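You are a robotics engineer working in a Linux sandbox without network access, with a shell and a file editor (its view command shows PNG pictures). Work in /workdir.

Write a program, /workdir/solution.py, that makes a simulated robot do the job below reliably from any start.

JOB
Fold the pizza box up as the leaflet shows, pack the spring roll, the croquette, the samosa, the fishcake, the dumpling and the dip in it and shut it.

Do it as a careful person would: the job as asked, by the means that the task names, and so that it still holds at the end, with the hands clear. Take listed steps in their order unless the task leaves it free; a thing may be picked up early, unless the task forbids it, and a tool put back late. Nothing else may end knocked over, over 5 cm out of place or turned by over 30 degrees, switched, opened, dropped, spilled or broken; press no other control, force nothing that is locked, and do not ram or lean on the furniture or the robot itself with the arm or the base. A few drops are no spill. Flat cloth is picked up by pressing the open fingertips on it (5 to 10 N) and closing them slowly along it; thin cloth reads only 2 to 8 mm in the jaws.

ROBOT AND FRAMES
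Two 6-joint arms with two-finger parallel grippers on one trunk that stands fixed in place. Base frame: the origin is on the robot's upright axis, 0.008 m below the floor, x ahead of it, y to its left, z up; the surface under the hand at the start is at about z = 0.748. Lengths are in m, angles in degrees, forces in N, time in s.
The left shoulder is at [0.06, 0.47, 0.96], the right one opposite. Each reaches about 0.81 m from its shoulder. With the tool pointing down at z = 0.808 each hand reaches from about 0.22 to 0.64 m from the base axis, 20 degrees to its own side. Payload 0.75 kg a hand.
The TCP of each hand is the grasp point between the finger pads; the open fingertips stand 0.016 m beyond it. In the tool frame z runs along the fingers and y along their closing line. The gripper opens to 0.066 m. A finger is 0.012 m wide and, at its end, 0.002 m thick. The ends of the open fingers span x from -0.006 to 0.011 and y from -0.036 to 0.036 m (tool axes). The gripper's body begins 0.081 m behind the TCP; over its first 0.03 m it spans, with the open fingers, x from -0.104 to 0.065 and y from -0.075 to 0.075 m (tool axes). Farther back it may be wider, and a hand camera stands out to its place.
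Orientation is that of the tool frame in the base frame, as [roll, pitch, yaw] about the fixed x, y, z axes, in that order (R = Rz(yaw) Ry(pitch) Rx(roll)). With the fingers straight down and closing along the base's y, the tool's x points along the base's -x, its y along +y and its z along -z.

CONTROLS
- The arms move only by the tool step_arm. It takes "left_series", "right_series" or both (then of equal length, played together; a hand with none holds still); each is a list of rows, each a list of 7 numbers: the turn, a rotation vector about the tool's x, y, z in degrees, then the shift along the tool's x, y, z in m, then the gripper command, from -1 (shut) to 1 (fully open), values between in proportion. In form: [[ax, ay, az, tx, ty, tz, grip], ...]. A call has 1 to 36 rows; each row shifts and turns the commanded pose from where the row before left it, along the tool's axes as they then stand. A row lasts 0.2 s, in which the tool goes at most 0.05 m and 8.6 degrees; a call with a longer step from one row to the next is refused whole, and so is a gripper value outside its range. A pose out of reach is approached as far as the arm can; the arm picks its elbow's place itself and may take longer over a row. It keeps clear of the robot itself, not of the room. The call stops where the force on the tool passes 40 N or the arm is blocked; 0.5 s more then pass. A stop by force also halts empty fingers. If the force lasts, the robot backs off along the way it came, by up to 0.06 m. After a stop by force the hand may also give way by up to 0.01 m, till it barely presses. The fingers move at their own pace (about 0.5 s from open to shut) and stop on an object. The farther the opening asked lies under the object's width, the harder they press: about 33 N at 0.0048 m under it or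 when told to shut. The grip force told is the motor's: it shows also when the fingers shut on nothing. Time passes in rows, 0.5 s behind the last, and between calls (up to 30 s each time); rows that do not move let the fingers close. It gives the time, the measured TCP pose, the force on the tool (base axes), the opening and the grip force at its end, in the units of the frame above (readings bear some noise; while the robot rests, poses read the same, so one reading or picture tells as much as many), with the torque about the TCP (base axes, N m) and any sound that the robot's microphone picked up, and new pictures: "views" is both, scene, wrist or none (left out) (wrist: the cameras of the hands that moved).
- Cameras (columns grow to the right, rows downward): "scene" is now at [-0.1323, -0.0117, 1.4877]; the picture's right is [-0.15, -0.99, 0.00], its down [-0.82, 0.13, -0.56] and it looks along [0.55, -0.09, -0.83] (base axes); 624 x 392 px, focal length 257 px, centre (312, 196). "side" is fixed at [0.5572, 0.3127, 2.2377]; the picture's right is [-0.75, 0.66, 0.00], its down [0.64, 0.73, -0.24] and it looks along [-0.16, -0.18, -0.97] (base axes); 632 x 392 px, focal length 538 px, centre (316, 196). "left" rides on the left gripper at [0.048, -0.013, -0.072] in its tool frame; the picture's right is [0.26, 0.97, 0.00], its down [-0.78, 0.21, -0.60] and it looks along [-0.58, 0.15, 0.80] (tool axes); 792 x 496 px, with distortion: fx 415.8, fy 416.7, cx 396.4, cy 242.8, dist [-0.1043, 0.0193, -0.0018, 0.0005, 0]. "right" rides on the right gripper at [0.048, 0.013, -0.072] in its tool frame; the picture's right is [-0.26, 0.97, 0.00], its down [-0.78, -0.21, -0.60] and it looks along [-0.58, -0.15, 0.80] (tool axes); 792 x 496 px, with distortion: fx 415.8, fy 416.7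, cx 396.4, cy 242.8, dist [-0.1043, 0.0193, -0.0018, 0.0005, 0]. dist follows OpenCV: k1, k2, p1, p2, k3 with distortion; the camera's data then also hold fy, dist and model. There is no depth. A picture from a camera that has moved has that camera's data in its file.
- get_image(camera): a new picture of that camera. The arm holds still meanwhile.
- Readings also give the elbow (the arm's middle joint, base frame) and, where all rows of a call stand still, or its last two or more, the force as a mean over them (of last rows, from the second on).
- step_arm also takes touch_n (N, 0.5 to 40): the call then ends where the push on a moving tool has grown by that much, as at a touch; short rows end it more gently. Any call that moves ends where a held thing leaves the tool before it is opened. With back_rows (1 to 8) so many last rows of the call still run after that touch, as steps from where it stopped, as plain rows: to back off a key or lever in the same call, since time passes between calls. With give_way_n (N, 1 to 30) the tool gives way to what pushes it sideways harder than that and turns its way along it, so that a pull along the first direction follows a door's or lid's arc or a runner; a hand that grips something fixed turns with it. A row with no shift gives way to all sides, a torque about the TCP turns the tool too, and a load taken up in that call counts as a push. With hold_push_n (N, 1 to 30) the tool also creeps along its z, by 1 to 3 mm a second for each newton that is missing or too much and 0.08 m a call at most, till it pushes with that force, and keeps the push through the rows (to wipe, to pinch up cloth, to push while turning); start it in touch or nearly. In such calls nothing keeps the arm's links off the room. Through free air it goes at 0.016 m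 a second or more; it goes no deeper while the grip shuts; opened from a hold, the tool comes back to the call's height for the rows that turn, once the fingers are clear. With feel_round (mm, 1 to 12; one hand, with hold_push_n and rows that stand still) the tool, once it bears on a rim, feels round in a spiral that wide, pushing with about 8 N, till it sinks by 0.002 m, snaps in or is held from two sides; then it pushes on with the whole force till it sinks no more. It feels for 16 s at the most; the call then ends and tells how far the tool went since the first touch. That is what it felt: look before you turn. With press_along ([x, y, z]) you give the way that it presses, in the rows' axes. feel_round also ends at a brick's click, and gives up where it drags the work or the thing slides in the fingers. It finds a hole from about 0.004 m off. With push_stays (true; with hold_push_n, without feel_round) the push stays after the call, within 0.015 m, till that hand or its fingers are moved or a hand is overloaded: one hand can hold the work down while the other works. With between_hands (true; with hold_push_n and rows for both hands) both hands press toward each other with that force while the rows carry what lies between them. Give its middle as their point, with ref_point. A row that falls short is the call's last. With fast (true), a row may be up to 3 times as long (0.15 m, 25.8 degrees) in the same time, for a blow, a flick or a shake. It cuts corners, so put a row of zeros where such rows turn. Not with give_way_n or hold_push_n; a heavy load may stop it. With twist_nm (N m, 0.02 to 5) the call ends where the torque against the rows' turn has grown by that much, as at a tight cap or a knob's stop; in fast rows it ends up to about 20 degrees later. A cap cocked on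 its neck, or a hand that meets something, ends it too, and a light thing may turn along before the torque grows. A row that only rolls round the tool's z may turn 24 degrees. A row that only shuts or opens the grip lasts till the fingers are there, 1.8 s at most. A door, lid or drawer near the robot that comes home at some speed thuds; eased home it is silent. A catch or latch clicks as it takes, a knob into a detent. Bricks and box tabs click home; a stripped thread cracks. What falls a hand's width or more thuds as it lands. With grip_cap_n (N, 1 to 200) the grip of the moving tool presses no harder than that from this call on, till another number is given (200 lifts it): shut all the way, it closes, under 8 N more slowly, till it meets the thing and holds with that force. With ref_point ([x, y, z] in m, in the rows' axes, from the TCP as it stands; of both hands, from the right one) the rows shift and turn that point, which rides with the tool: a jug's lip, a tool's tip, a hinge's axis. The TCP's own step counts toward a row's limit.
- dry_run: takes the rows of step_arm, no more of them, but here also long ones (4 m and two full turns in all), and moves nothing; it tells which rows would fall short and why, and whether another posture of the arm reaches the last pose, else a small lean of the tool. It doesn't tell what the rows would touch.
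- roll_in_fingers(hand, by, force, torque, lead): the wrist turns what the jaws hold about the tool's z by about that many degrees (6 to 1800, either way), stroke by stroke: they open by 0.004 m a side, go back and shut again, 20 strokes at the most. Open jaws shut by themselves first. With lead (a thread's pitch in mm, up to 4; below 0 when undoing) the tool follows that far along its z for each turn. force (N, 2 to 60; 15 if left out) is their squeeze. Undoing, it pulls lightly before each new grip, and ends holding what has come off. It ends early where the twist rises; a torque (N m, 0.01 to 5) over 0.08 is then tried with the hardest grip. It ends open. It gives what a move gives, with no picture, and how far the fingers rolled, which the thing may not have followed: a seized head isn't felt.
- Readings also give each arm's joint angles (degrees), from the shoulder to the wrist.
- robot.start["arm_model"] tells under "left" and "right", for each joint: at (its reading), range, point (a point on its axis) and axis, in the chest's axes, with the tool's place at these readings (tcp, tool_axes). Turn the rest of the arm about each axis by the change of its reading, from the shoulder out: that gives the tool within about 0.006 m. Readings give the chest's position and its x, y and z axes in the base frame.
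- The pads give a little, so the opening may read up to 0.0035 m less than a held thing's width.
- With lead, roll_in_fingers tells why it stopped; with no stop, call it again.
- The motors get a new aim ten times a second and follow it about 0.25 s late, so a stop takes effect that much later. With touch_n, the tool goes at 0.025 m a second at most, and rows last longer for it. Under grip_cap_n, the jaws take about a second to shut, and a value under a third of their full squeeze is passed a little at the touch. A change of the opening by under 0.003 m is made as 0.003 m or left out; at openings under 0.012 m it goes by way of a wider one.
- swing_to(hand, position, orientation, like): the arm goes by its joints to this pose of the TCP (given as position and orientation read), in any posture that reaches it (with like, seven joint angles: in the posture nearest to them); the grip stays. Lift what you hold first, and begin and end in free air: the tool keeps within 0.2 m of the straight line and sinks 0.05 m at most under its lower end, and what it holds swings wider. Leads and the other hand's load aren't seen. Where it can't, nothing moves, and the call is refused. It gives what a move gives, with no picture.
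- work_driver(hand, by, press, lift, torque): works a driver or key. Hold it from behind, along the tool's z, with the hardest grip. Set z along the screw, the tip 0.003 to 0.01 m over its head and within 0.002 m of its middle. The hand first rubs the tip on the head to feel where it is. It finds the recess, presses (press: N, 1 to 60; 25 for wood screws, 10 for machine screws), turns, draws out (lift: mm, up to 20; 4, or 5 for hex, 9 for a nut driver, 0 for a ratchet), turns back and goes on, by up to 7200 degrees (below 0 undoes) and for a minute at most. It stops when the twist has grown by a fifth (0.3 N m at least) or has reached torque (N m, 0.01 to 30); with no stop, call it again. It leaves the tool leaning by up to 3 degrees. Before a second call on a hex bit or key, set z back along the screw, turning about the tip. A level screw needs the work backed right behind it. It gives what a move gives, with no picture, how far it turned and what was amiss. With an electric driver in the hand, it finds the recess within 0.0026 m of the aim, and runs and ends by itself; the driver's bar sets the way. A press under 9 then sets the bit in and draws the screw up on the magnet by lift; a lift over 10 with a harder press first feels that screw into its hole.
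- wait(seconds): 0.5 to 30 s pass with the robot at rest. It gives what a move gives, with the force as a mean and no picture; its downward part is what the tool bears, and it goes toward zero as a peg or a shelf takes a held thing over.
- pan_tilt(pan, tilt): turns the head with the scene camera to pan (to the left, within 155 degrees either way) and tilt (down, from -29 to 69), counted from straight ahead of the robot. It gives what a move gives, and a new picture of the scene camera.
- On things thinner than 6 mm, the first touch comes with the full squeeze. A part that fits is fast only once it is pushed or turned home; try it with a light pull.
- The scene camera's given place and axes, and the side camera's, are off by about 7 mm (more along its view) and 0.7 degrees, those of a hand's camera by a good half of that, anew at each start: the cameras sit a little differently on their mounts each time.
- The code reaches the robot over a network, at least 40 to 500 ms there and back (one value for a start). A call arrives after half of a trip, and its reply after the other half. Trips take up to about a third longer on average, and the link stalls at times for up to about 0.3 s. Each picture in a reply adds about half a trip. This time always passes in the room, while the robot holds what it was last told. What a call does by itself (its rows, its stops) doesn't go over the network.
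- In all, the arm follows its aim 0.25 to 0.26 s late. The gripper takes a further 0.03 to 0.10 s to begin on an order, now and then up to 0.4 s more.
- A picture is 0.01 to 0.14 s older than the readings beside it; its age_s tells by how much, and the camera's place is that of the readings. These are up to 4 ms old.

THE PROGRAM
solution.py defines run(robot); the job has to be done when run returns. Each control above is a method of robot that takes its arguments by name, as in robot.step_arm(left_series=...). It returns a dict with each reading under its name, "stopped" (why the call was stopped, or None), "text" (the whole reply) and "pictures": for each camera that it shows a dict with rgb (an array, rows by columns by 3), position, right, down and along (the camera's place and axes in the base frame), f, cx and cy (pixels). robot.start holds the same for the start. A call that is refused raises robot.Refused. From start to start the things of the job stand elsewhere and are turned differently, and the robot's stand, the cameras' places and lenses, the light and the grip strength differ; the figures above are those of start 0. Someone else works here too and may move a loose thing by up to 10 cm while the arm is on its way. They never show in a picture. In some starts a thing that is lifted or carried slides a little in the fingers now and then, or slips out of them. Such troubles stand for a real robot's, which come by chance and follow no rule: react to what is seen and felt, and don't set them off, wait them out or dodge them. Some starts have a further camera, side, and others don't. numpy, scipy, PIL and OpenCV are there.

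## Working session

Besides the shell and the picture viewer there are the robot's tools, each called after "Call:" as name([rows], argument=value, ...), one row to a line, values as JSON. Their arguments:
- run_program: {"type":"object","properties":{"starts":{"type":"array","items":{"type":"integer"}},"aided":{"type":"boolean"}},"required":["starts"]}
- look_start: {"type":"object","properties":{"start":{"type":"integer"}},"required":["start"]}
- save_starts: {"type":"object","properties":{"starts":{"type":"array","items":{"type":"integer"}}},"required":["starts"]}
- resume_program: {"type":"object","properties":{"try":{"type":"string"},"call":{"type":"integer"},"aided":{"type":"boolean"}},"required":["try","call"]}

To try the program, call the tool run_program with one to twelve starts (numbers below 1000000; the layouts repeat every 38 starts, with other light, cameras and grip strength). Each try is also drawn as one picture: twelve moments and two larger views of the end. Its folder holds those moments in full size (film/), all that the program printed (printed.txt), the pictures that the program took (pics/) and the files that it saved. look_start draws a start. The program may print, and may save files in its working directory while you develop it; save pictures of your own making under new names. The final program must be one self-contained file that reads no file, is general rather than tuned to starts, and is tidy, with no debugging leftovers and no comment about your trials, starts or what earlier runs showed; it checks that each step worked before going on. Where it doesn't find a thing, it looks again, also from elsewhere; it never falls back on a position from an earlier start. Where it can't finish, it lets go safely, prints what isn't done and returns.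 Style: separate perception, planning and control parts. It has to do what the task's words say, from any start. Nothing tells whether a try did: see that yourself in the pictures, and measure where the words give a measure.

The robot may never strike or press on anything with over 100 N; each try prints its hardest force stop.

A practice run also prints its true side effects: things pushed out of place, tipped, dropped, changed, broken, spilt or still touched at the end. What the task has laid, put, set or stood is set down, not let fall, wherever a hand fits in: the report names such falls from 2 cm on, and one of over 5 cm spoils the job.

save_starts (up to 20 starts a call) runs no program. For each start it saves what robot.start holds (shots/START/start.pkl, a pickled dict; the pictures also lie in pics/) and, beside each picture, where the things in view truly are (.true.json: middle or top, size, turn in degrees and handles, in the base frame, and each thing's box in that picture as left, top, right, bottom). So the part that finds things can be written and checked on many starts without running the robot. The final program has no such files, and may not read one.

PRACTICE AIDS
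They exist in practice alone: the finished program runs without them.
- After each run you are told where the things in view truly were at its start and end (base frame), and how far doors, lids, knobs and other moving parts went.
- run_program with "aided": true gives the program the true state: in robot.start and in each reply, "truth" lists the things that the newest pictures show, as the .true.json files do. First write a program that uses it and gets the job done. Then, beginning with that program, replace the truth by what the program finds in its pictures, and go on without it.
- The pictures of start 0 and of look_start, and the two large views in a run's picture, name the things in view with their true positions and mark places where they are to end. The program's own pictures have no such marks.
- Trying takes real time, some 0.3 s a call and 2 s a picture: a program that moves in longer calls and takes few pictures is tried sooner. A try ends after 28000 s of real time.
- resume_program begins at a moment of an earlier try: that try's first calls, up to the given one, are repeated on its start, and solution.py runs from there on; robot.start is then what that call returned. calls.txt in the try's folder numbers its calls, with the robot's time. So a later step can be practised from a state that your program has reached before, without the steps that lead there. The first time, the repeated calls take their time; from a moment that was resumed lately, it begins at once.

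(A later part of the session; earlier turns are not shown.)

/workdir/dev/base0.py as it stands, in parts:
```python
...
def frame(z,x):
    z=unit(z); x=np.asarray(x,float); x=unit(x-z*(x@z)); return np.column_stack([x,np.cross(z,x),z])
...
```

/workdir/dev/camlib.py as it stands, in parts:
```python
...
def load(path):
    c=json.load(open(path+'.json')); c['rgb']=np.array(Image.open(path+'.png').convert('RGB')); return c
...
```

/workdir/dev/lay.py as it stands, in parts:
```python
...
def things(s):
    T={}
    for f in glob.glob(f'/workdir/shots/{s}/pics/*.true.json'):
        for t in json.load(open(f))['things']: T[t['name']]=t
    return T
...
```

View /tmp/m.png

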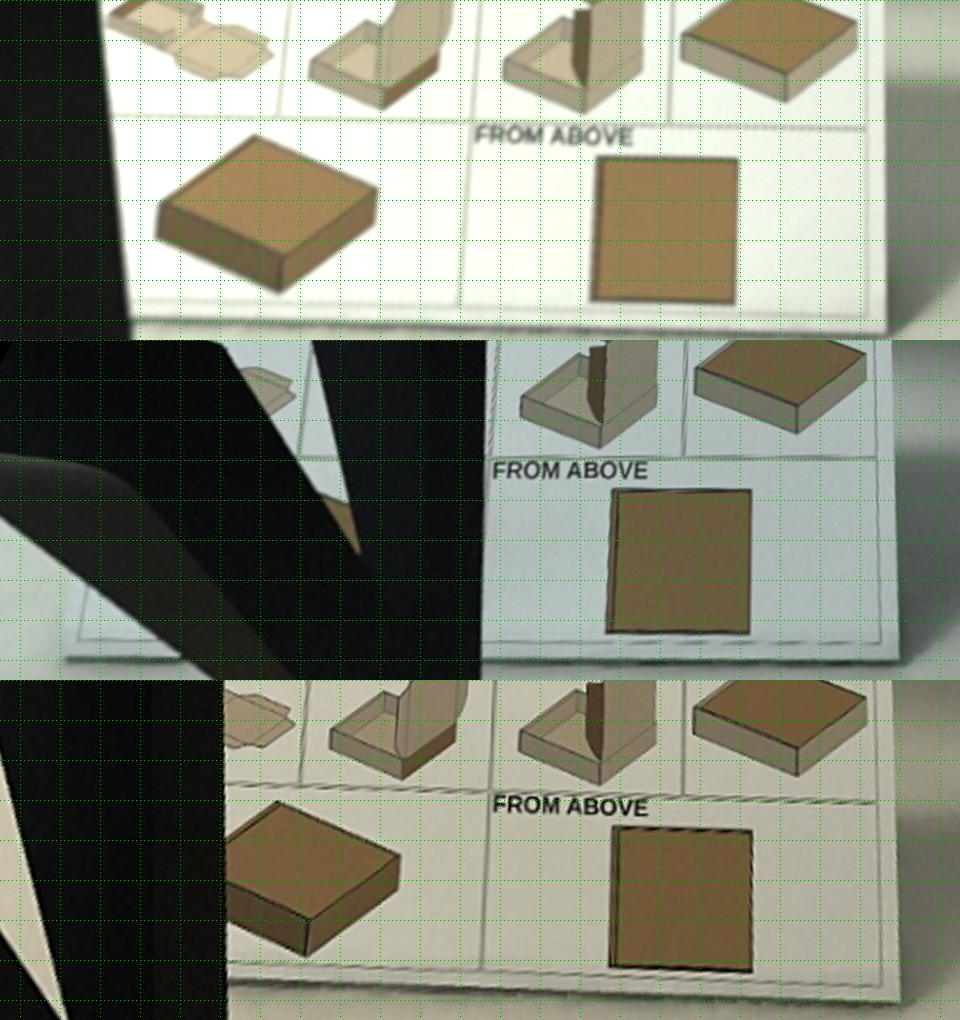

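```bash
cd /workdir; rm src/*; mv dev/e[0-9]*.py old/; cat > src/a_geom.py <<'E'
"""Folds a flat pizza box blank, packs six foods in it and shuts it.

The parts, in this order: geometry, models of the robot and the things,
perception, planning, and control (one arm, then the job).
"""

import re
from collections import namedtuple
from dataclasses import dataclass
from functools import cached_property
from itertools import product

import cv2
import numpy as np
from scipy.ndimage import distance_transform_edt, label, map_coordinates
from scipy.optimize import least_squares
from scipy.spatial import ConvexHull
from scipy.spatial.transform import Rotation


class Setback(Exception):
    """Something could not be found, planned or done."""


# ===========================================================================
# Geometry (metres and degrees; poses are 4 x 4 matrices or stacks of them)
# ===========================================================================

X, Y, Z = np.eye(3)
SAME = np.eye(4)


def unit(v):
    v = np.asarray(v, float)
    return v / np.maximum(np.linalg.norm(v, axis=-1, keepdims=True), 1e-12)


def shift(x=0.0, y=0.0, z=0.0):
    pose = np.tile(SAME, np.broadcast(x, y, z).shape + (1, 1))
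    pose[..., 0, 3], pose[..., 1, 3], pose[..., 2, 3] = x, y, z
    return pose


def turn(axis, degrees):
    x, y, z = axis
    cross = np.array([[0, -z, y, 0], [z, 0, -x, 0], [-y, x, 0, 0], [0, 0, 0, 0]])
    angle = np.radians(np.asarray(degrees, float))[..., None, None]
    return SAME + np.sin(angle) * cross + (1 - np.cos(angle)) * (cross @ cross)


def flat_pose(x, y, z, yaw):
    return shift(x, y, z) @ turn(Z, yaw)


def step_pose(step):
    """Pose from a rotation vector and a shift."""
    pose = shift(*step[3:])
    pose[:3, :3] = cv2.Rodrigues(np.radians(step[:3]))[0]
    return pose


def step_of(pose):
    return np.r_[Rotation.from_matrix(pose[:3, :3]).as_rotvec(degrees=True), pose[:3, 3]]


def axes(z, x):
    """Orientation with the given z axis whose x axis lies nearest to the given one."""
    z = unit(z)
    x = unit(x - z * np.dot(x, z))
    pose = SAME.copy()
    pose[:3, :3] = np.column_stack([x, np.cross(z, x), z])
    return pose


def inverse(pose):
    return np.linalg.inv(pose)


def place(pose):
    return pose[..., :3, 3]


def yaw_of(pose):
    return np.degrees(np.arctan2(pose[..., 1, 0], pose[..., 0, 0]))


def apply(pose, points):
    """Takes rows of points from a frame to its parent."""
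    return np.asarray(points, float) @ pose[..., :3, :3].swapaxes(-1, -2) + pose[..., None, :3, 3]


def between(start, end, metres, degrees):
    """Poses after start up to end, no farther apart than the given shift and turn."""
    step = step_of(inverse(start) @ end)
    count = int(np.ceil(max(np.linalg.norm(step[3:]) / metres, np.linalg.norm(step[:3]) / degrees, 1)))
    return [start @ step_pose(step * (i + 1) / count) for i in range(count)]


def rectangle(x, y):
    return np.array([(x, -y), (x, y), (-x, y), (-x, -y)])


def circle(radius, corners=12):
    angles = np.arange(corners) * 2 * np.pi / corners
    return radius * np.column_stack([np.cos(angles), np.sin(angles)])


def at_height(outline, z):
    return np.column_stack([outline, np.full(len(outline), z)])


def rim_of(outline, spacing):
    """Points along the sides of an anticlockwise outline, and the outward direction at each."""
    points, outward = [], []
    corners = at_height(outline, 0)
    for a, b in zip(corners, np.roll(corners, -1, 0)):
        count = int(np.linalg.norm(b - a) / spacing)
        points += [a + (b - a) * (i + 0.5) / count for i in range(count)]
        outward += [np.cross(unit(b - a), Z)] * count
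    return np.reshape(points, (-1, 3)), np.reshape(outward, (-1, 3))


class Solid:
    """A convex body, given by the planes of its faces."""

    def __init__(self, planes):
        self.planes = planes

    @classmethod
    def prism(cls, outline, low, high):
        hull = ConvexHull(np.vstack([at_height(outline, low), at_height(outline, high)]))
        return cls(np.unique(hull.equations.round(7) + 0.0, axis=0))

    def at(self, frame):
        return Solid(self.planes @ inverse(frame))

    def heights(self, points):
        """How far the points lie above each face; the first axis counts the faces."""
        flat = self.planes[:, :3] @ points.reshape(-1, 3).T + self.planes[:, 3:]
        return flat.reshape(-1, *points.shape[:-1])

    def distance(self, points):
        return self.heights(points).max(0)

    def hit(self, origin, rays):
        """How far along each unit ray from the origin the body is met."""
        closing = -self.planes[:, :3] @ rays.T
        closing[abs(closing) < 1e-12] = 1e-12
        crossing = self.heights(origin[None]) / closing
        enters = np.where(closing > 0, crossing, 0).max(0)
        leaves = np.where(closing < 0, crossing, np.inf).min(0)
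        return np.where((enters < leaves) & (leaves > 0), enters, np.inf)


def depth_behind(solids, origin, points):
    """How far behind each point the line of sight first meets a solid; negative where the point is hidden."""
    ranges = np.linalg.norm(points - origin, axis=1)
    rays = (points - origin) / ranges[:, None]
    return np.min([solid.hit(origin, rays) for solid in solids], axis=0) - ranges


E
cat > src/b_model.py <<'E'
# ===========================================================================
# Model: the robot
# ===========================================================================
# Hand poses are those of the point midway between the fingertips, with the tool's axes.

HANDS = ("left", "right")
OTHER = {"left": "right", "right": "left"}
SIGN = {"left": 1, "right": -1, "near": -1, "far": 1}
SHOULDER = {side: np.array([0.06, 0.47 * SIGN[side], 0.96]) for side in HANDS}
UPPER_ARM, FOREARM = np.array([0.0595, 0, 0.3]), 0.3
CROOK = np.degrees(np.arctan2(UPPER_ARM[0], UPPER_ARM[2]))
TIP = shift(0.0027, 0, 0.016)  # the fingertips in the tool frame
WRIST_TO_TIP = shift(z=0.1997) @ TIP
FULL_GAP = 0.066
DOWN = turn(Y, 180)
JOINT_LOW = np.array([-170, -100, CROOK + 12, -170, 10, -174])  # short of the stops and of singular postures
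JOINT_HIGH = np.array([170, 68, 172, 170, 125, 174])
CAMERA_MOUNT = {side: shift(0.0457, -0.0127 * SIGN[side], -0.0885)
                @ axes((-0.5767, 0.1527 * SIGN[side], 0.8026), np.array([0.2559 * SIGN[side], 0.9667, 0]))
                for side in HANDS}

# Balls (x, y, z, radius) that fill the hand; those of a finger ride on its jaw.
FINGER_BALLS = np.array([(0, 0.001, -0.003, 0.003), (0, 0.002, -0.015, 0.006)] + [
    (s * x, y, z, r) for s in (1, -1)
    for x, y, z, r in ((0.007, 0.005, -0.03, 0.007), (0.011, 0.01, -0.046, 0.009), (0.015, 0.015, -0.066, 0.013))])
HAND_BALLS = np.vstack([
    FINGER_BALLS, FINGER_BALLS * [1, -1, 1, 1],
    [(x, y, -0.101, 0.016) for x in (-0.011, 0.011) for y in (-0.064, -0.025, 0.025, 0.064)],
    [(0.051, 0.012, -0.101, 0.013), (0.051, -0.012, -0.101, 0.013), (-0.092, 0, -0.136, 0.03),
     (-0.02, 0, -0.136, 0.033), (0, 0, -0.175, 0.043), (0, 0, -0.216, 0.04)]])
BALL_JAW = np.r_[np.repeat([0.5, -0.5], len(FINGER_BALLS)), np.zeros(len(HAND_BALLS) - 2 * len(FINGER_BALLS))]
LINK_SHARES = np.linspace(0, 1, 7)[1:, None]
BALL_RADII = np.r_[HAND_BALLS[:, 3], np.full(2 * len(LINK_SHARES), 0.042)]

PLATFORM = Solid.prism(rectangle(0.18, 0.62), 0.77, 0.81)
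ROBOT_BODY = [PLATFORM] + [Solid.prism(circle(radius, 8) + SHOULDER[side][:2], 0.8, top)
                           for side in HANDS for radius, top in ((0.105, 0.9), (0.06, 1.0))]


def arm_chain(side, q):
    """Elbow, wrist and hand pose at the joint angles q."""
    q = np.moveaxis(q, -1, 0)
    elbow = shift(*SHOULDER[side]) @ turn(Z, q[0]) @ turn(Y, q[1]) @ shift(*UPPER_ARM)
    wrist = elbow @ turn(Y, q[2]) @ shift(z=FOREARM)
    return place(elbow), place(wrist), wrist @ turn(Z, q[3]) @ turn(Y, q[4]) @ turn(Z, q[5]) @ WRIST_TO_TIP


def forward(side, q):
    return arm_chain(side, q)[2]


def joints_for(side, hand):
    """Elbow-up joint angles for a hand pose; beyond its reach the elbow comes out overstretched."""
    x, y, z = np.moveaxis(place(hand @ inverse(WRIST_TO_TIP)) - SHOULDER[side], -1, 0)
    upper = np.linalg.norm(UPPER_ARM)
    cosine = (x * x + y * y + z * z - upper ** 2 - FOREARM ** 2) / (2 * upper * FOREARM)
    bend = np.arccos(np.clip(cosine, -1, 1)) - np.arccosh(np.maximum(cosine, 1))
    lean = np.arctan2(np.hypot(x, y), z) - np.arctan2(FOREARM * np.sin(bend), upper + FOREARM * np.cos(bend))
    waist, lean, bend = np.degrees([np.arctan2(y, x), lean, bend])
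    m = turn(Y, -lean - bend) @ turn(Z, -waist) @ hand
    wrist = np.degrees([np.arctan2(m[..., 1, 2], m[..., 0, 2]), np.arccos(np.clip(m[..., 2, 2], -1, 1)),
                        np.arctan2(m[..., 2, 1], -m[..., 2, 0])])
    return np.stack([waist, lean - CROOK, bend + CROOK, *wrist], -1)


def hand_balls(hand, gap):
    return apply(hand, HAND_BALLS[:, :3] + np.multiply.outer(gap, BALL_JAW)[..., None] * Y)


def arm_balls(side, q, gap):
    """Middles of the balls of BALL_RADII: hand, forearm and upper arm."""
    elbow, wrist, hand = arm_chain(side, q)
    links = [a[..., None, :] + LINK_SHARES * (b - a)[..., None, :] for a, b in ((wrist, elbow), (elbow, SHOULDER[side]))]
    return np.concatenate([hand_balls(hand, gap), *links], -2)


def read_joints(reply, side):
    """Joint angles that go with the hand pose which the motors report."""
    roll, pitch, yaw = reply[f"{side}_orientation"]
    return joints_for(side, flat_pose(*reply[f"{side}_position"], yaw) @ turn(Y, pitch) @ turn(X, roll) @ TIP)


# ===========================================================================
# Model: the box
# ===========================================================================
# The box frame lies in the middle of the floor panel, half way through the card, with y
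# toward the lid and x away from the robot. Outlines are given as on the flat blank.

CARD = 0.003
HALF_WIDTH, HALF_LENGTH, WALL_HEIGHT = 0.1015, 0.1067, 0.0514
Panel = namedtuple("Panel", "parent crease width outline solid")


def box_panels():
    panels = {}

    def add(name, parent, crease, outward, outline):
        outline = np.array(outline)[ConvexHull(outline).vertices]
        panels[name] = Panel(parent, shift(*crease) @ axes(Z, outward), ((outline - crease) @ outward[:2]).max(),
                             outline, Solid.prism(outline, -CARD / 2, CARD / 2))

    def across(name, parent, outward, inner, outer):
        add(name, parent, (0, inner[1]), outward, [(s * x, y) for x, y in (inner, outer) for s in (1, -1)])

    across("floor", None, Y, (HALF_WIDTH, -HALF_LENGTH), (HALF_WIDTH, HALF_LENGTH))
    across("front wall", "floor", -Y, (0.103, -HALF_LENGTH), (0.103, -0.1578))
    across("wall top", "front wall", -Y, (0.103, -0.1578), (0.0985, -0.1644))
    across("inner wall", "wall top", -Y, (0.0985, -0.1644), (0.0965, -0.2127))
    across("back wall", "floor", Y, (0.102, HALF_LENGTH), (0.102, 0.158))
    across("lid", "back wall", Y, (0.0965, 0.158), (0.0965, 0.36))
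    across("lid flap", "lid", Y, (0.093, 0.36), (0.083, 0.403))
    for name in "near", "far":
        s = np.array([SIGN[name], 1])
        add(f"{name} tab", "inner wall", s * (0.056, -0.2127), -Y,
            s * [(0.038, -0.2127), (0.041, -0.2155), (0.072, -0.2155), (0.075, -0.2127)])
        add(f"{name} side", "floor", s * (HALF_WIDTH, 0), s[0] * X,
            s * [(HALF_WIDTH, -0.1032), (0.1529, -0.1032), (0.1529, 0.1032), (HALF_WIDTH, 0.1032)])
        for end, e in ("front", s * (1, -1)), ("back", s):
            add(f"{name} {end} ear", f"{name} side", e * (0.1285, 0.1032), e[1] * Y,
                e * [(0.1055, 0.1032), (0.1515, 0.1032), (0.1515, 0.1415), (0.142, 0.1612), (0.1055, 0.1612)])
        add(f"{name} wing", "lid", s * (0.0965, 0.273), s[0] * X,
            s * [(0.0965, 0.163), (0.113, 0.1695), (0.122, 0.178), (0.132, 0.193), (0.141, 0.21),
                 (0.141, 0.337), (0.0965, 0.3535)])
    return panels


PANELS = box_panels()


def carried_by(names):
    """The named panels and all that hang on them."""
    found = set(names)
    for name, panel in PANELS.items():
        if panel.parent in found:
            found.add(name)
    return found


class Box:
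    """Where the box is and how far each panel is folded at its crease."""

    def __init__(self, frame, angles=None):
        self.frame = frame
        self.angles = dict.fromkeys(PANELS, 0.0) | (angles or {})

    def folded(self, angles):
        return Box(self.frame, self.angles | angles)

    def placed(self, frame):
        return Box(frame, self.angles)

    def crease(self, name, angle):
        """Frame in the middle of a crease: x runs out along the panel when folded by the angle, z is its inner face."""
        panel = PANELS[name]
        return self.panel_frame(panel.parent) @ panel.crease @ turn(-Y, angle)

    def panel_frame(self, name):
        """Takes a panel's points from the flat blank to the base frame."""
        if name == "floor":
            return self.frame
        return self.crease(name, self.angles[name]) @ inverse(PANELS[name].crease)

    @cached_property
    def frames(self):
        return np.array([self.panel_frame(name) for name in PANELS])

    @cached_property
    def solids(self):
        return [panel.solid.at(frame) for panel, frame in zip(PANELS.values(), self.frames)]


# ===========================================================================
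# Model: the other things (frames on the surface that they stand on)
# ===========================================================================

BOARD_OUTLINE, BOARD_HEIGHT = rectangle(0.095, 0.155), 0.01
BOARD = Solid.prism(BOARD_OUTLINE, -0.05, BOARD_HEIGHT)

# The leaflet is a tent. Its frame lies in the middle of the printed face's foot, with x into the tent.
LEAFLET = Solid.prism([(0, 0), (0.193, 0), (0.0965, 0.265)], -0.21, 0.21).at(turn(X, 90))
LEAFLET_FACE = turn(Y, 20) @ axes(-X, -Y)
LEAFLET_PICTURES = [rectangle(0.0358, 0.0358) + (0.0998, 0.0493),
                    np.array([(-0.0903, 0.0135), (-0.0447, 0.0505), (-0.0443, 0.0675), (-0.108, 0.0935),
                              (-0.154, 0.058), (-0.1545, 0.0405)])]


E
python3 - <<'E'
import pickle,time
for f in('a_geom','b_model'): exec(open(f'/workdir/src/{f}.py').read())
E=[]
for s in range(40):
    r=pickle.load(open(f'/workdir/shots/{s}/start.pkl','rb'))
    for h,sg in zip(HANDS,([-1,1,1,-1,1,-1],1)): E.append(read_joints(r,h)-np.delete(r[h+'_joint angles'],2)*sg)
print(np.abs(E).max(0)); q=np.random.uniform(20,60,(100000,6)); t=time.time(); T=forward('left',q); print(time.time()-t); print(abs(joints_for('left',T)-q).max(),time.time()-t); arm_balls('left',q,0.03); print(time.time()-t)
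t=time.time(); [forward('left',q[0]) for i in range(1000)]; print(time.time()-t); t=time.time(); [Box(SAME).frames for i in range(1000)]; print(time.time()-t)
import sys; print(sys.version)
E
```

```text
[0.08260922 0.31552105 0.6600108  0.14117707 0.38601661 0.16430087]
0.14014148712158203
6.465938895416912e-13 0.18848061561584473
0.4927949905395508
0.06626033782958984
0.5220983028411865
3.13.15 (main, Aug  5 2026, 12:25:43) [GCC 15.3.0]
```

```bash
cd /workdir; cat >> src/b_model.py <<'E'
# A food's outline, height and colour (red over blue and over green, as logarithms, against the table's),
# the turns of the hand that grip it well, and its place in the box.
Food = namedtuple("Food", "outline height tint grips slot")


def rounded_bar(length, width):
    ends = circle(width / 2, 12) * (0.6, 1) @ turn(Z, 0.01)[:2, :2]
    return ends + np.sign(ends) * (length / 2 - 0.3 * width, 0)


ANY_TURN = range(0, 360, 30)
FOODS = {
    "spring roll": Food(rounded_bar(0.085, 0.027), 0.024, (0.8, 0.3), (0, 180), (-0.036, 0.057)),
    "croquette": Food(rounded_bar(0.056, 0.029), 0.026, (1.0, 0.43), (0, 180), (0.049, 0.057)),
    "samosa": Food(circle(1, 6)[:, ::-1] * np.tile([[-0.031], [-0.0205]], (3, 1)), 0.02, (0.8, 0.24),
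                   range(0, 360, 60), (-0.04, 0.008)),
    "fishcake": Food(circle(0.024), 0.018, (0.8, 0.33), ANY_TURN, (0.04, 0.008)),
    "dumpling": Food(circle(0.022), 0.026, (0.03, 0.0), ANY_TURN, (0.04, -0.047)),
    "dip": Food(circle(0.022), 0.031, (-0.1, -0.02), ANY_TURN, (-0.04, -0.047)),
}


class World:
    """What is known of the things on the table."""

    def __init__(self, box, board, leaflet):
        self.box, self.board, self.leaflet = box, board, leaflet
        self.foods = {}  # frames by name
        self.table_map = None

    @property
    def table_height(self):
        return self.board[2, 3]


E
cat > src/c_see.py <<'E'
# ===========================================================================
# Perception: pictures
# ===========================================================================

CAMERAS = (*HANDS, "scene")
CARD_WARMTH = 0.31  # logarithm of the card's red over blue, against the table's
NOT_CARD = np.array([-2.75, 0, 3.75])  # colour weights that give 0 on card, however lit, and 1 on the table
BRIGHT = np.full(3, 2 / 3)
Edges = namedtuple("Edges", "parts points pixels normals weights")


class Calibration:
    """What has been learnt about the arms and the cameras."""

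    def __init__(self):
        self.offsets = {side: np.zeros(6) for side in HANDS}  # true joint angles less the read ones
        self.mounts = {camera: np.zeros(6) for camera in CAMERAS}  # steps from the nominal camera poses
        self.gains = {camera: np.ones(3) for camera in CAMERAS}  # colour gains that make the table grey


class View:
    """A picture with the stance that the robot had for it."""

    def __init__(self, reply, camera, calibration):
        self.camera, self.calibration, self.picture = camera, calibration, reply["pictures"][camera]
        self.joints = {side: read_joints(reply, side) for side in HANDS}
        self.gaps = {side: reply[f"{side}_finger_gap"] for side in HANDS}
        self.hidden = self.robot_mask()
        colour = cv2.GaussianBlur(self.picture["rgb"].astype(np.float32), (0, 0), 1.0) + 3
        self.colour = colour / np.percentile(colour[..., 0][~self.hidden], 80)

    @property
    def eye(self):
        """The camera's pose by the present calibration."""
        if self.camera in HANDS:
            side = self.camera
            nominal = forward(side, self.joints[side] + self.calibration.offsets[side]) @ CAMERA_MOUNT[side]
        else:
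            nominal = shift(*self.picture["position"]) @ axes(self.picture["along"], np.array(self.picture["right"]))
        return nominal @ step_pose(self.calibration.mounts[self.camera])

    def project(self, points, eye):
        lens = self.picture
        x, y, z = np.moveaxis((points - place(eye)) @ eye[:3, :3], -1, 0)
        x, y = x / np.maximum(z, 0.002), y / np.maximum(z, 0.002)
        if lens.get("dist") is not None:
            k1, k2, p1, p2, k3 = lens["dist"]
            r2 = np.minimum(x * x + y * y, 4)
            gain = 1 + r2 * (k1 + r2 * (k2 + r2 * k3)) + 2 * np.clip(p1 * y + p2 * x, -0.1, 0.1)
            x, y = x * gain + p2 * r2, y * gain + p1 * r2
        return np.stack([lens["f"] * x + lens["cx"], lens.get("fy", lens["f"]) * y + lens["cy"]], -1)

    def pixels_a_metre(self, points, eye):
        return self.picture["f"] / np.maximum((points - place(eye)) @ eye[:3, 2], 0.04)

    def robot_mask(self):
        mask = np.zeros(self.picture["rgb"].shape[:2], np.uint8)
        for side in HANDS:
            if side == self.camera:
                sections = ((0.002, 0.006, 0.004), (-0.03, 0.016, 0.012), (-0.045, 0.023, 0.021), (-0.062, 0.031, 0.03))
                finger = np.array([(x, self.gaps[side] / 2 + y, z) for z, half, thick in sections
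                                   for x in (-half, half) for y in (-0.002, thick)])
                eye = CAMERA_MOUNT[side] @ step_pose(self.calibration.mounts[side])
                for s in 1, -1:
                    cv2.fillConvexPoly(mask, cv2.convexHull(np.int32(self.project(finger * (1, s, 1), eye))), 1)
            else:
                eye = self.eye
                balls = arm_balls(side, self.joints[side] + self.calibration.offsets[side], self.gaps[side])
                radii = (BALL_RADII + 0.006) * self.pixels_a_metre(balls, eye)
                ahead = (balls - place(eye)) @ eye[:3, 2] > 0.03
                for middle, radius in zip(self.project(balls, eye)[ahead], radii[ahead]):
                    cv2.circle(mask, middle.astype(int).tolist(), int(radius), 1, -1)
        return mask > 0

    @cached_property
    def open_colour(self):
        return np.where(self.hidden[..., None], np.nan, self.colour).astype(np.float32)

    def colours(self, pixels):
        """Colours at pixels, the lit table being about (1, 1, 1); NaN on the robot and outside the picture."""
        grid = np.float32(np.clip(pixels, -9, 9999)).reshape(-1, pixels.shape[-2], 2)
        found = cv2.remap(self.open_colour, grid, None, cv2.INTER_LINEAR, borderValue=(np.nan,) * 3)
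        return found.reshape(*pixels.shape[:-1], 3) * self.calibration.gains[self.camera]

    def across(self, points, along, outward, eye):
        """Pixels of points on an edge, and the picture's direction straight out across the edge."""
        pixels = self.project(points, eye)
        normals = unit((self.project(points + 1e-4 * along, eye) - pixels)[..., ::-1] * (1, -1))
        out = np.sum(normals * (self.project(points + 1e-4 * outward, eye) - pixels), -1, keepdims=True)
        return pixels, np.where(out < 0, -normals, normals)


def warmth(colours):
    return np.log(colours[..., 0] / colours[..., 2])


def strongest_rise(profiles, steps, reach, either_way=False):
    """Where along each profile (sampled at the steps, in pixels) it rises most within reach, and by how much."""
    rise, steps = profiles[:, 8:] - profiles[:, :-8], steps[4:-4]
    rise = np.nan_to_num(np.where(either_way, abs(rise), rise))
    best = (rise * np.maximum(1 - (steps / (reach + 2)) ** 4, 0)).argmax(1)
    strength = rise[np.arange(len(rise)), best]
    share = np.maximum(rise - 0.7 * strength[:, None], 0) * (abs(steps - steps[best, None]) < 3.5)
    return share @ steps / (share.sum(1) + 1e-9), strength


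# ===========================================================================
# Perception: finding things in views from above
# ===========================================================================

class Grid:
    """Level cells over a part of the table."""

    def __init__(self, low, high, cell):
        self.low, self.cell = np.asarray(low, float), cell
        self.xy = np.stack(np.meshgrid(*[np.arange(a, b, cell) for a, b in zip(low, high)], indexing="ij"), -1)

    def cells(self, points):
        return (points[..., :2] - self.low) / self.cell

    def colours(self, views, z, solids=()):
        """The median of what the views show at the height z; NaN where none shows it."""
        points = at_height(self.xy.reshape(-1, 2), z)
        layers = []
        for view in views:
            pixels = view.project(points, view.eye)
            pixels[depth_behind([*ROBOT_BODY, *solids], place(view.eye), points) < 0] = -9
            layers.append(view.colours(pixels.reshape(self.xy.shape)))
        layers = np.array(layers)
        order = np.argsort(layers.sum(-1, keepdims=True), 0)
        middle = np.take_along_axis(order, np.isfinite(layers[..., :1]).sum(0, keepdims=True) // 2, 0)
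        return np.take_along_axis(layers, middle, 0)[0]

    def search(self, inside, outside, outlines, band, yaws):
        """Where the outlines cover most of one map and a band round them most of the other: score, x, y, yaw."""
        half = int((max(np.linalg.norm(outline, axis=1).max() for outline in outlines) + band) / self.cell) + 1
        found = []
        for yaw in yaws:
            shape = filled([outline @ turn(Z, -yaw)[:2, :2] / self.cell + half for outline in outlines],
                           (2 * half + 1,) * 2)
            ring = (distance_transform_edt(~shape) * self.cell < band) & ~shape
            score = sum(cv2.filter2D(np.float32(np.nan_to_num(values)), -1, np.float32(mask / mask.sum() / 2),
                                     borderType=cv2.BORDER_CONSTANT) for values, mask in ((inside, shape), (outside, ring)))
            found.append((score.max(), *self.xy.reshape(-1, 2)[score.argmax()], yaw))
        return max(found)


def filled(polygons, shape):
    mask = np.zeros(shape, np.uint8)
    for polygon in polygons:
        cv2.fillPoly(mask, [np.int32(np.round(polygon[:, ::-1] * 16))], 1, shift=4)
    return mask > 0


def likeness(value, wanted, within):
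    """1 near the wanted value, 0 at the given distance from it, -1 far off."""
    return np.clip(2.5 * (1 - abs(value - wanted) / within), -1, 1)


TABLE_GRID = Grid((0.0, -0.7), (1.0, 0.95), 0.004)
TABLE_GUESS = 0.742


def learn_table_colour(views, world=None):
    """Sets each camera's gains by the table round the blank or, before that is found, by the brightest ground."""
    if world is None:
        points = at_height(Grid((0.25, -0.3), (0.55, 0.6), 0.01).xy.reshape(-1, 2), TABLE_GUESS)
    else:
        outlines = [TABLE_GRID.cells(apply(world.box.frame, at_height(panel.outline, 0))) for panel in PANELS.values()]
        away = distance_transform_edt(~filled(outlines, TABLE_GRID.xy.shape[:2])) * TABLE_GRID.cell
        points = at_height(TABLE_GRID.xy[(away > 0.012) & (away < 0.04)], world.table_height)
    for camera in CAMERAS:
        colours = np.vstack([view.colours(view.project(points, view.eye)) for view in views if view.camera == camera])
        colours = colours[np.isfinite(colours[:, 0])]
        if len(colours) > 50:
            colours = colours[colours[:, 2] >= np.percentile(colours[:, 2], 85 if world is None else 40)]
            views[0].calibration.gains[camera] *= np.median(colours[:, :1] / colours, axis=0)


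def find_things(views, table_height):
    """Finds the flat blank, the board and the leaflet."""
    def found(name, least, lift, *search):
        score, x, y, yaw = TABLE_GRID.search(*search)
        if score < least:
            raise Setback(f"the {name} was not found")
        return flat_pose(x, y, table_height + lift, yaw)

    colours = TABLE_GRID.colours(views, table_height + 0.005)
    card = likeness(warmth(colours), CARD_WARMTH + 0.06, 0.22)
    box = found("blank", 0.35, CARD / 2, card, -card, [panel.outline for panel in PANELS.values()], 0.03,
                range(-90, 91, 2))
    slate = np.minimum(likeness(warmth(colours), -0.4, 0.22), likeness(colours[..., 2], 0.55, 0.35))
    board = found("board", 0.3, 0, slate, likeness(warmth(colours), 0.1, 0.25), [BOARD_OUTLINE], 0.025,
                  range(0, 180, 3))
    pictures = [apply(LEAFLET_FACE, at_height(outline, 0)) for outline in LEAFLET_PICTURES]
    colours = TABLE_GRID.colours([view for view in views if view.camera in HANDS], table_height + pictures[0][:, 2].mean())
    brown = likeness(warmth(colours), 0.5, 0.35)
    leaflet = found("leaflet", 0.45, 0, brown, likeness(warmth(colours), -0.1, 0.22),
                    [circle(0.032) + picture[:, :2].mean(0) for picture in pictures], 0.04, range(-75, 76, 2))
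    return World(Box(box), board, leaflet)


# ===========================================================================
# Perception: fitting the models to the edges in the pictures
# ===========================================================================

PARTS = [*PANELS, "board", "leaflet"]


def part_rims():
    """Points round all flat parts: their part, place, outward direction and half thickness."""
    shapes = [(name, panel.outline, 0.006, CARD / 2) for name, panel in PANELS.items()]
    shapes += [("board", BOARD_OUTLINE, 0.012, BOARD_HEIGHT / 2)]
    shapes += [("leaflet", outline, 0.012, 0.0) for outline in LEAFLET_PICTURES]
    rows = [(PARTS.index(name), point, outward, half)
            for name, outline, spacing, half in shapes for point, outward in zip(*rim_of(outline, spacing))]
    return [np.array(column) for column in zip(*rows)]


RIM_PARTS, RIM_POINTS, RIM_OUTWARD, RIM_HALF = part_rims()


def part_frames(world):
    return np.concatenate([world.box.frames, [world.board @ shift(z=BOARD_HEIGHT / 2), world.leaflet @ LEAFLET_FACE]])


def moved(frames, points, share=1):
    """Takes each point by its own frame to the base frame; with a share of 0, each direction."""
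    return np.einsum("...ij,...j->...i", frames[..., :3, :3], points) + share * place(frames)


def match_edges(view, eye, world, names, metres, pixels):
    """Finds the outlines of the named parts in a view, within the given metres plus pixels of where they are expected.

    All points of the outline that should show are returned; those that were not found have no weight.
    """
    chosen = np.isin(RIM_PARTS, [PARTS.index(name) for name in names])
    parts, points, outward = RIM_PARTS[chosen], RIM_POINTS[chosen], RIM_OUTWARD[chosen]
    frames, origin = part_frames(world)[parts], place(eye)
    sight = moved(inverse(frames), origin) - points
    points = points - np.sign(sight[:, 2:] * np.sum(sight * outward, 1, keepdims=True)) * RIM_HALF[chosen, None] * Z
    along, spots = moved(frames, np.cross(Z, outward), 0), moved(frames, points)
    beside = unit(np.cross(along, spots - origin))
    beside *= np.sign(np.sum(beside * moved(frames, outward + np.sign(points * Z), 0), 1, keepdims=True))
    behind = depth_behind(world.box.solids, origin, spots + 0.003 * beside)
    on_card = np.isfinite(np.minimum(behind, depth_behind(world.box.solids, origin, spots + 0.008 * beside)))
    middles, normals = view.across(spots, along, beside, eye)
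    shown = depth_behind([*world.box.solids, *ROBOT_BODY, LEAFLET.at(world.leaflet)], origin, spots) > -0.003
    shown &= np.isfinite(view.colours(middles[:, None] + normals[:, None] * [[-3], [3]])).all((1, 2))
    shown &= ~on_card | (np.isfinite(behind) & (behind > 0.015))
    if not shown.any():
        return Edges(parts[:0], points[:0], middles[:0], normals[:0], np.zeros(0))
    parts, points, middles, normals, on_card = parts[shown], points[shown], middles[shown], normals[shown], on_card[shown]
    reach = pixels + metres * view.pixels_a_metre(spots[shown], eye)[:, None]
    steps = np.arange(-int(reach.max()) - 5, int(reach.max()) + 5.1, 0.5)
    colours = view.colours(middles[:, None] + normals[:, None] * steps[:, None])
    mix = np.where((on_card | (parts == PARTS.index("board")))[:, None], BRIGHT, NOT_CARD)
    offsets, strength = strongest_rise(np.einsum("nsc,nc->ns", colours, mix), steps, reach, on_card[:, None])
    return Edges(parts, points, middles + normals * offsets[:, None], normals,
                 (strength > 0.22) * np.where(on_card, 0.5, 1.0))


def misfit(view, eye, frames, edges):
    """Pixels by which each edge point is off."""
    return np.sum((view.project(moved(frames[edges.parts], edges.points), eye) - edges.pixels) * edges.normals, 1)


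def softened(errors, scale):
    """Lets errors beyond the scale count for ever less."""
    return np.sign(errors) * np.sqrt(np.log1p((errors / scale) ** 2))


MOUNT_SPREAD = np.array([0.3, 0.3, 0.3, 0.004, 0.004, 0.004])
OFFSET_SPREAD = np.array([0.8, 0.6, 0.8, 2.5, 2.5, 2.5])


def match_fingers(views):
    """Finds the open fingers' edges in the views of one hand, and by them how its camera sits."""
    view, rows = views[0], []
    for s in 1, -1:
        for start, end, count in (((-0.0039, 0, 0), (0.0038, 0, 0), 6),
                                  ((-0.00545, 0.0001, -0.002), (-0.01315, 0.0018, -0.03), 8),
                                  ((0.0054, 0.0027, -0.002), (0.01215, 0.00655, -0.025), 8)):
            line = np.linspace(start, end, count)
            rows += [np.multiply((p + Y * FULL_GAP / 2, unit(line[-1] - line[0]), p - (0, 0.002, -0.015)), (1, s, 1))
                     for p in line]
    points, along, outward = np.moveaxis(rows, 1, 0)
    light = np.sqrt(np.mean([other.colour.mean(2) for other in views], axis=0))
    mount = np.zeros(6)

    def eye(step):
        return CAMERA_MOUNT[view.camera] @ step_pose(step)

    for reach in 35, 20, 8, 4, 3:
        middles, normals = view.across(points, along, outward, eye(mount))
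        steps = np.arange(-reach - 5, reach + 5.1, 0.5)
        lines = middles[:, None] + normals[:, None] * steps[:, None]
        offsets, _ = strongest_rise(map_coordinates(light, [lines[..., 1], lines[..., 0]], order=1), steps, reach)
        edges = Edges(np.zeros(len(points), int), points, middles + normals * offsets[:, None], normals, 1)
        mount = least_squares(lambda step: np.r_[softened(misfit(view, eye(step), SAME[None], edges), reach / 3),
                                                 step / MOUNT_SPREAD], mount, x_scale=MOUNT_SPREAD).x
    view.calibration.mounts[view.camera] = mount
    return edges


def calibrate(views, fingers, world, reaches):
    """Fits the joints' offsets, the cameras' mounts and the things' places to all views together."""
    calibration = views[0].calibration
    spread = np.r_[np.tile(OFFSET_SPREAD, 2), np.tile(MOUNT_SPREAD, 2), 2 * MOUNT_SPREAD,
                   np.tile([0.05, 0.05, 10], 3), 0.02]

    def adopt(x):
        calibration.offsets = dict(zip(HANDS, x[:12].reshape(2, 6)))
        calibration.mounts = dict(zip(CAMERAS, x[12:30].reshape(3, 6)))
        box, board, leaflet = [frame @ flat_pose(dx, dy, x[39], yaw) for frame, (dx, dy, yaw)
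                               in zip((world.box.frame, world.board, world.leaflet), x[30:39].reshape(3, 3))]
        return World(Box(box), board, leaflet)

    def errors(x):
        frames, parts = part_frames(adopt(x)), [x / spread]
        for view, edges in zip(views, matches):
            off = softened(misfit(view, view.eye, frames, edges), reach / 3) * reach / 3
            parts.append(off * edges.weights * (4 if view.camera == "scene" else 2) / np.sqrt(len(off) + 20))
        for side in HANDS:
            view = next(view for view in views if view.camera == side)
            eye = CAMERA_MOUNT[side] @ step_pose(calibration.mounts[side])
            parts.append(softened(misfit(view, eye, SAME[None], fingers[side]), 2))
        return np.concatenate(parts)

    for reach in reaches:
        matches = [match_edges(view, view.eye, world, PARTS, 0, reach / (3 if view.camera == "scene" else 1))
                   for view in views]
        start = np.concatenate([*calibration.offsets.values(), *calibration.mounts.values(), np.zeros(10)])
        world = adopt(least_squares(errors, start, x_scale=spread, max_nfev=8, method="lm").x)
    return world


E
cat > dev/lib.py <<'E'
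import pickle,json,glob,sys,time,os
for f in sorted(glob.glob('/workdir/src/[a-y]_*.py')): exec(compile(open(f).read(),f,'exec'))
np.set_printoptions(precision=3,suppress=True,linewidth=200)
def things(s):
    T={}
    for f in glob.glob(f'/workdir/shots/{s}/pics/*.true.json'):
        for t in json.load(open(f))['things']: T[t['name']]=t
    return T
def overlay(view,world,eye=None,names=PARTS,scale=1.0):
    eye=view.eye if eye is None else eye; im=np.clip(view.colour[...,::-1]*view.calibration.gains[view.camera][::-1]*190,0,255).astype(np.uint8).copy(); im[view.hidden,0]=110
    e=match_edges(view,eye,world,names,0.002,3); uv=view.project(moved(part_frames(world)[e.parts],e.points),eye); im=cv2.resize(im,None,fx=scale,fy=scale,interpolation=cv2.INTER_AREA)
    for p,w in zip((uv+0.5)*scale-0.5,e.weights): cv2.circle(im,np.int32(p*16).tolist(),20,(0,0,255) if w==0 else (0,255,0) if w==1 else (255,255,0),-1,16,4)
    return im
def sheet(ims,cols,out='/tmp/m.png',labels=None):
    h=max(i.shape[0] for i in ims);w=max(i.shape[1] for i in ims); S=np.zeros((h*((len(ims)+cols-1)//cols),w*cols,3),np.uint8)
    for k,i in enumerate(ims):
        S[k//cols*h:,k%cols*w:][:i.shape[0],:i.shape[1]]=i
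        if labels: cv2.putText(S,str(labels[k]),(k%cols*w+3,k//cols*h+14),0,0.5,(0,255,255),1,16)
    cv2.imwrite(out,S)
E
cat > /tmp/t1.py <<'E'
exec(open('/workdir/dev/lib.py').read())
ims=[]
for s in (0,1,10,27):
    r=pickle.load(open(f'/workdir/shots/{s}/start.pkl','rb')); cal=Calibration(); t=time.time(); V=[View(r,c,cal) for c in CAMERAS]; F={v.camera:match_fingers([v]) for v in V[:2]}; V=[View(r,c,cal) for c in CAMERAS]; learn_table_colour(V)
    try: w=find_things(V,TABLE_GUESS)
    except Setback as e: print(s,e); continue
    t1=time.time()-t; w=calibrate(V,F,w,(40,30,20,10,6)); learn_table_colour(V,w); b=things(s)['pizza box']; print(s,place(w.box.frame)-b['centre'],yaw_of(w.box.frame)-b['yaw'],t1,time.time()-t,cal.mounts['left'])
    ims+=[overlay(v,w,scale=500/v.colour.shape[1]) for v in V]
sheet(ims,3)
E
python3 /tmp/t1.py
```

```text
0 [0.007 0.002 0.001] 0.07866457093890489 2.899421453475952 4.870797872543335 [ 0.15  -0.067 -0.355 -0.001 -0.004 -0.004]
1 [0.003 0.001 0.004] -0.1591897668247384 2.885874032974243 4.860185623168945 [-0.091 -0.051 -0.219 -0.003  0.     0.005]
10 [-0.006 -0.001  0.001] -0.5092086372712352 2.7516133785247803 4.100214004516602 [-0.179 -0.136 -0.252 -0.005  0.003  0.004]
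27 [-0.002 -0.001  0.002] 0.8074586251848679 2.838716983795166 4.876095771789551 [ 0.063 -0.04  -0.406 -0.001 -0.     0.001]
```

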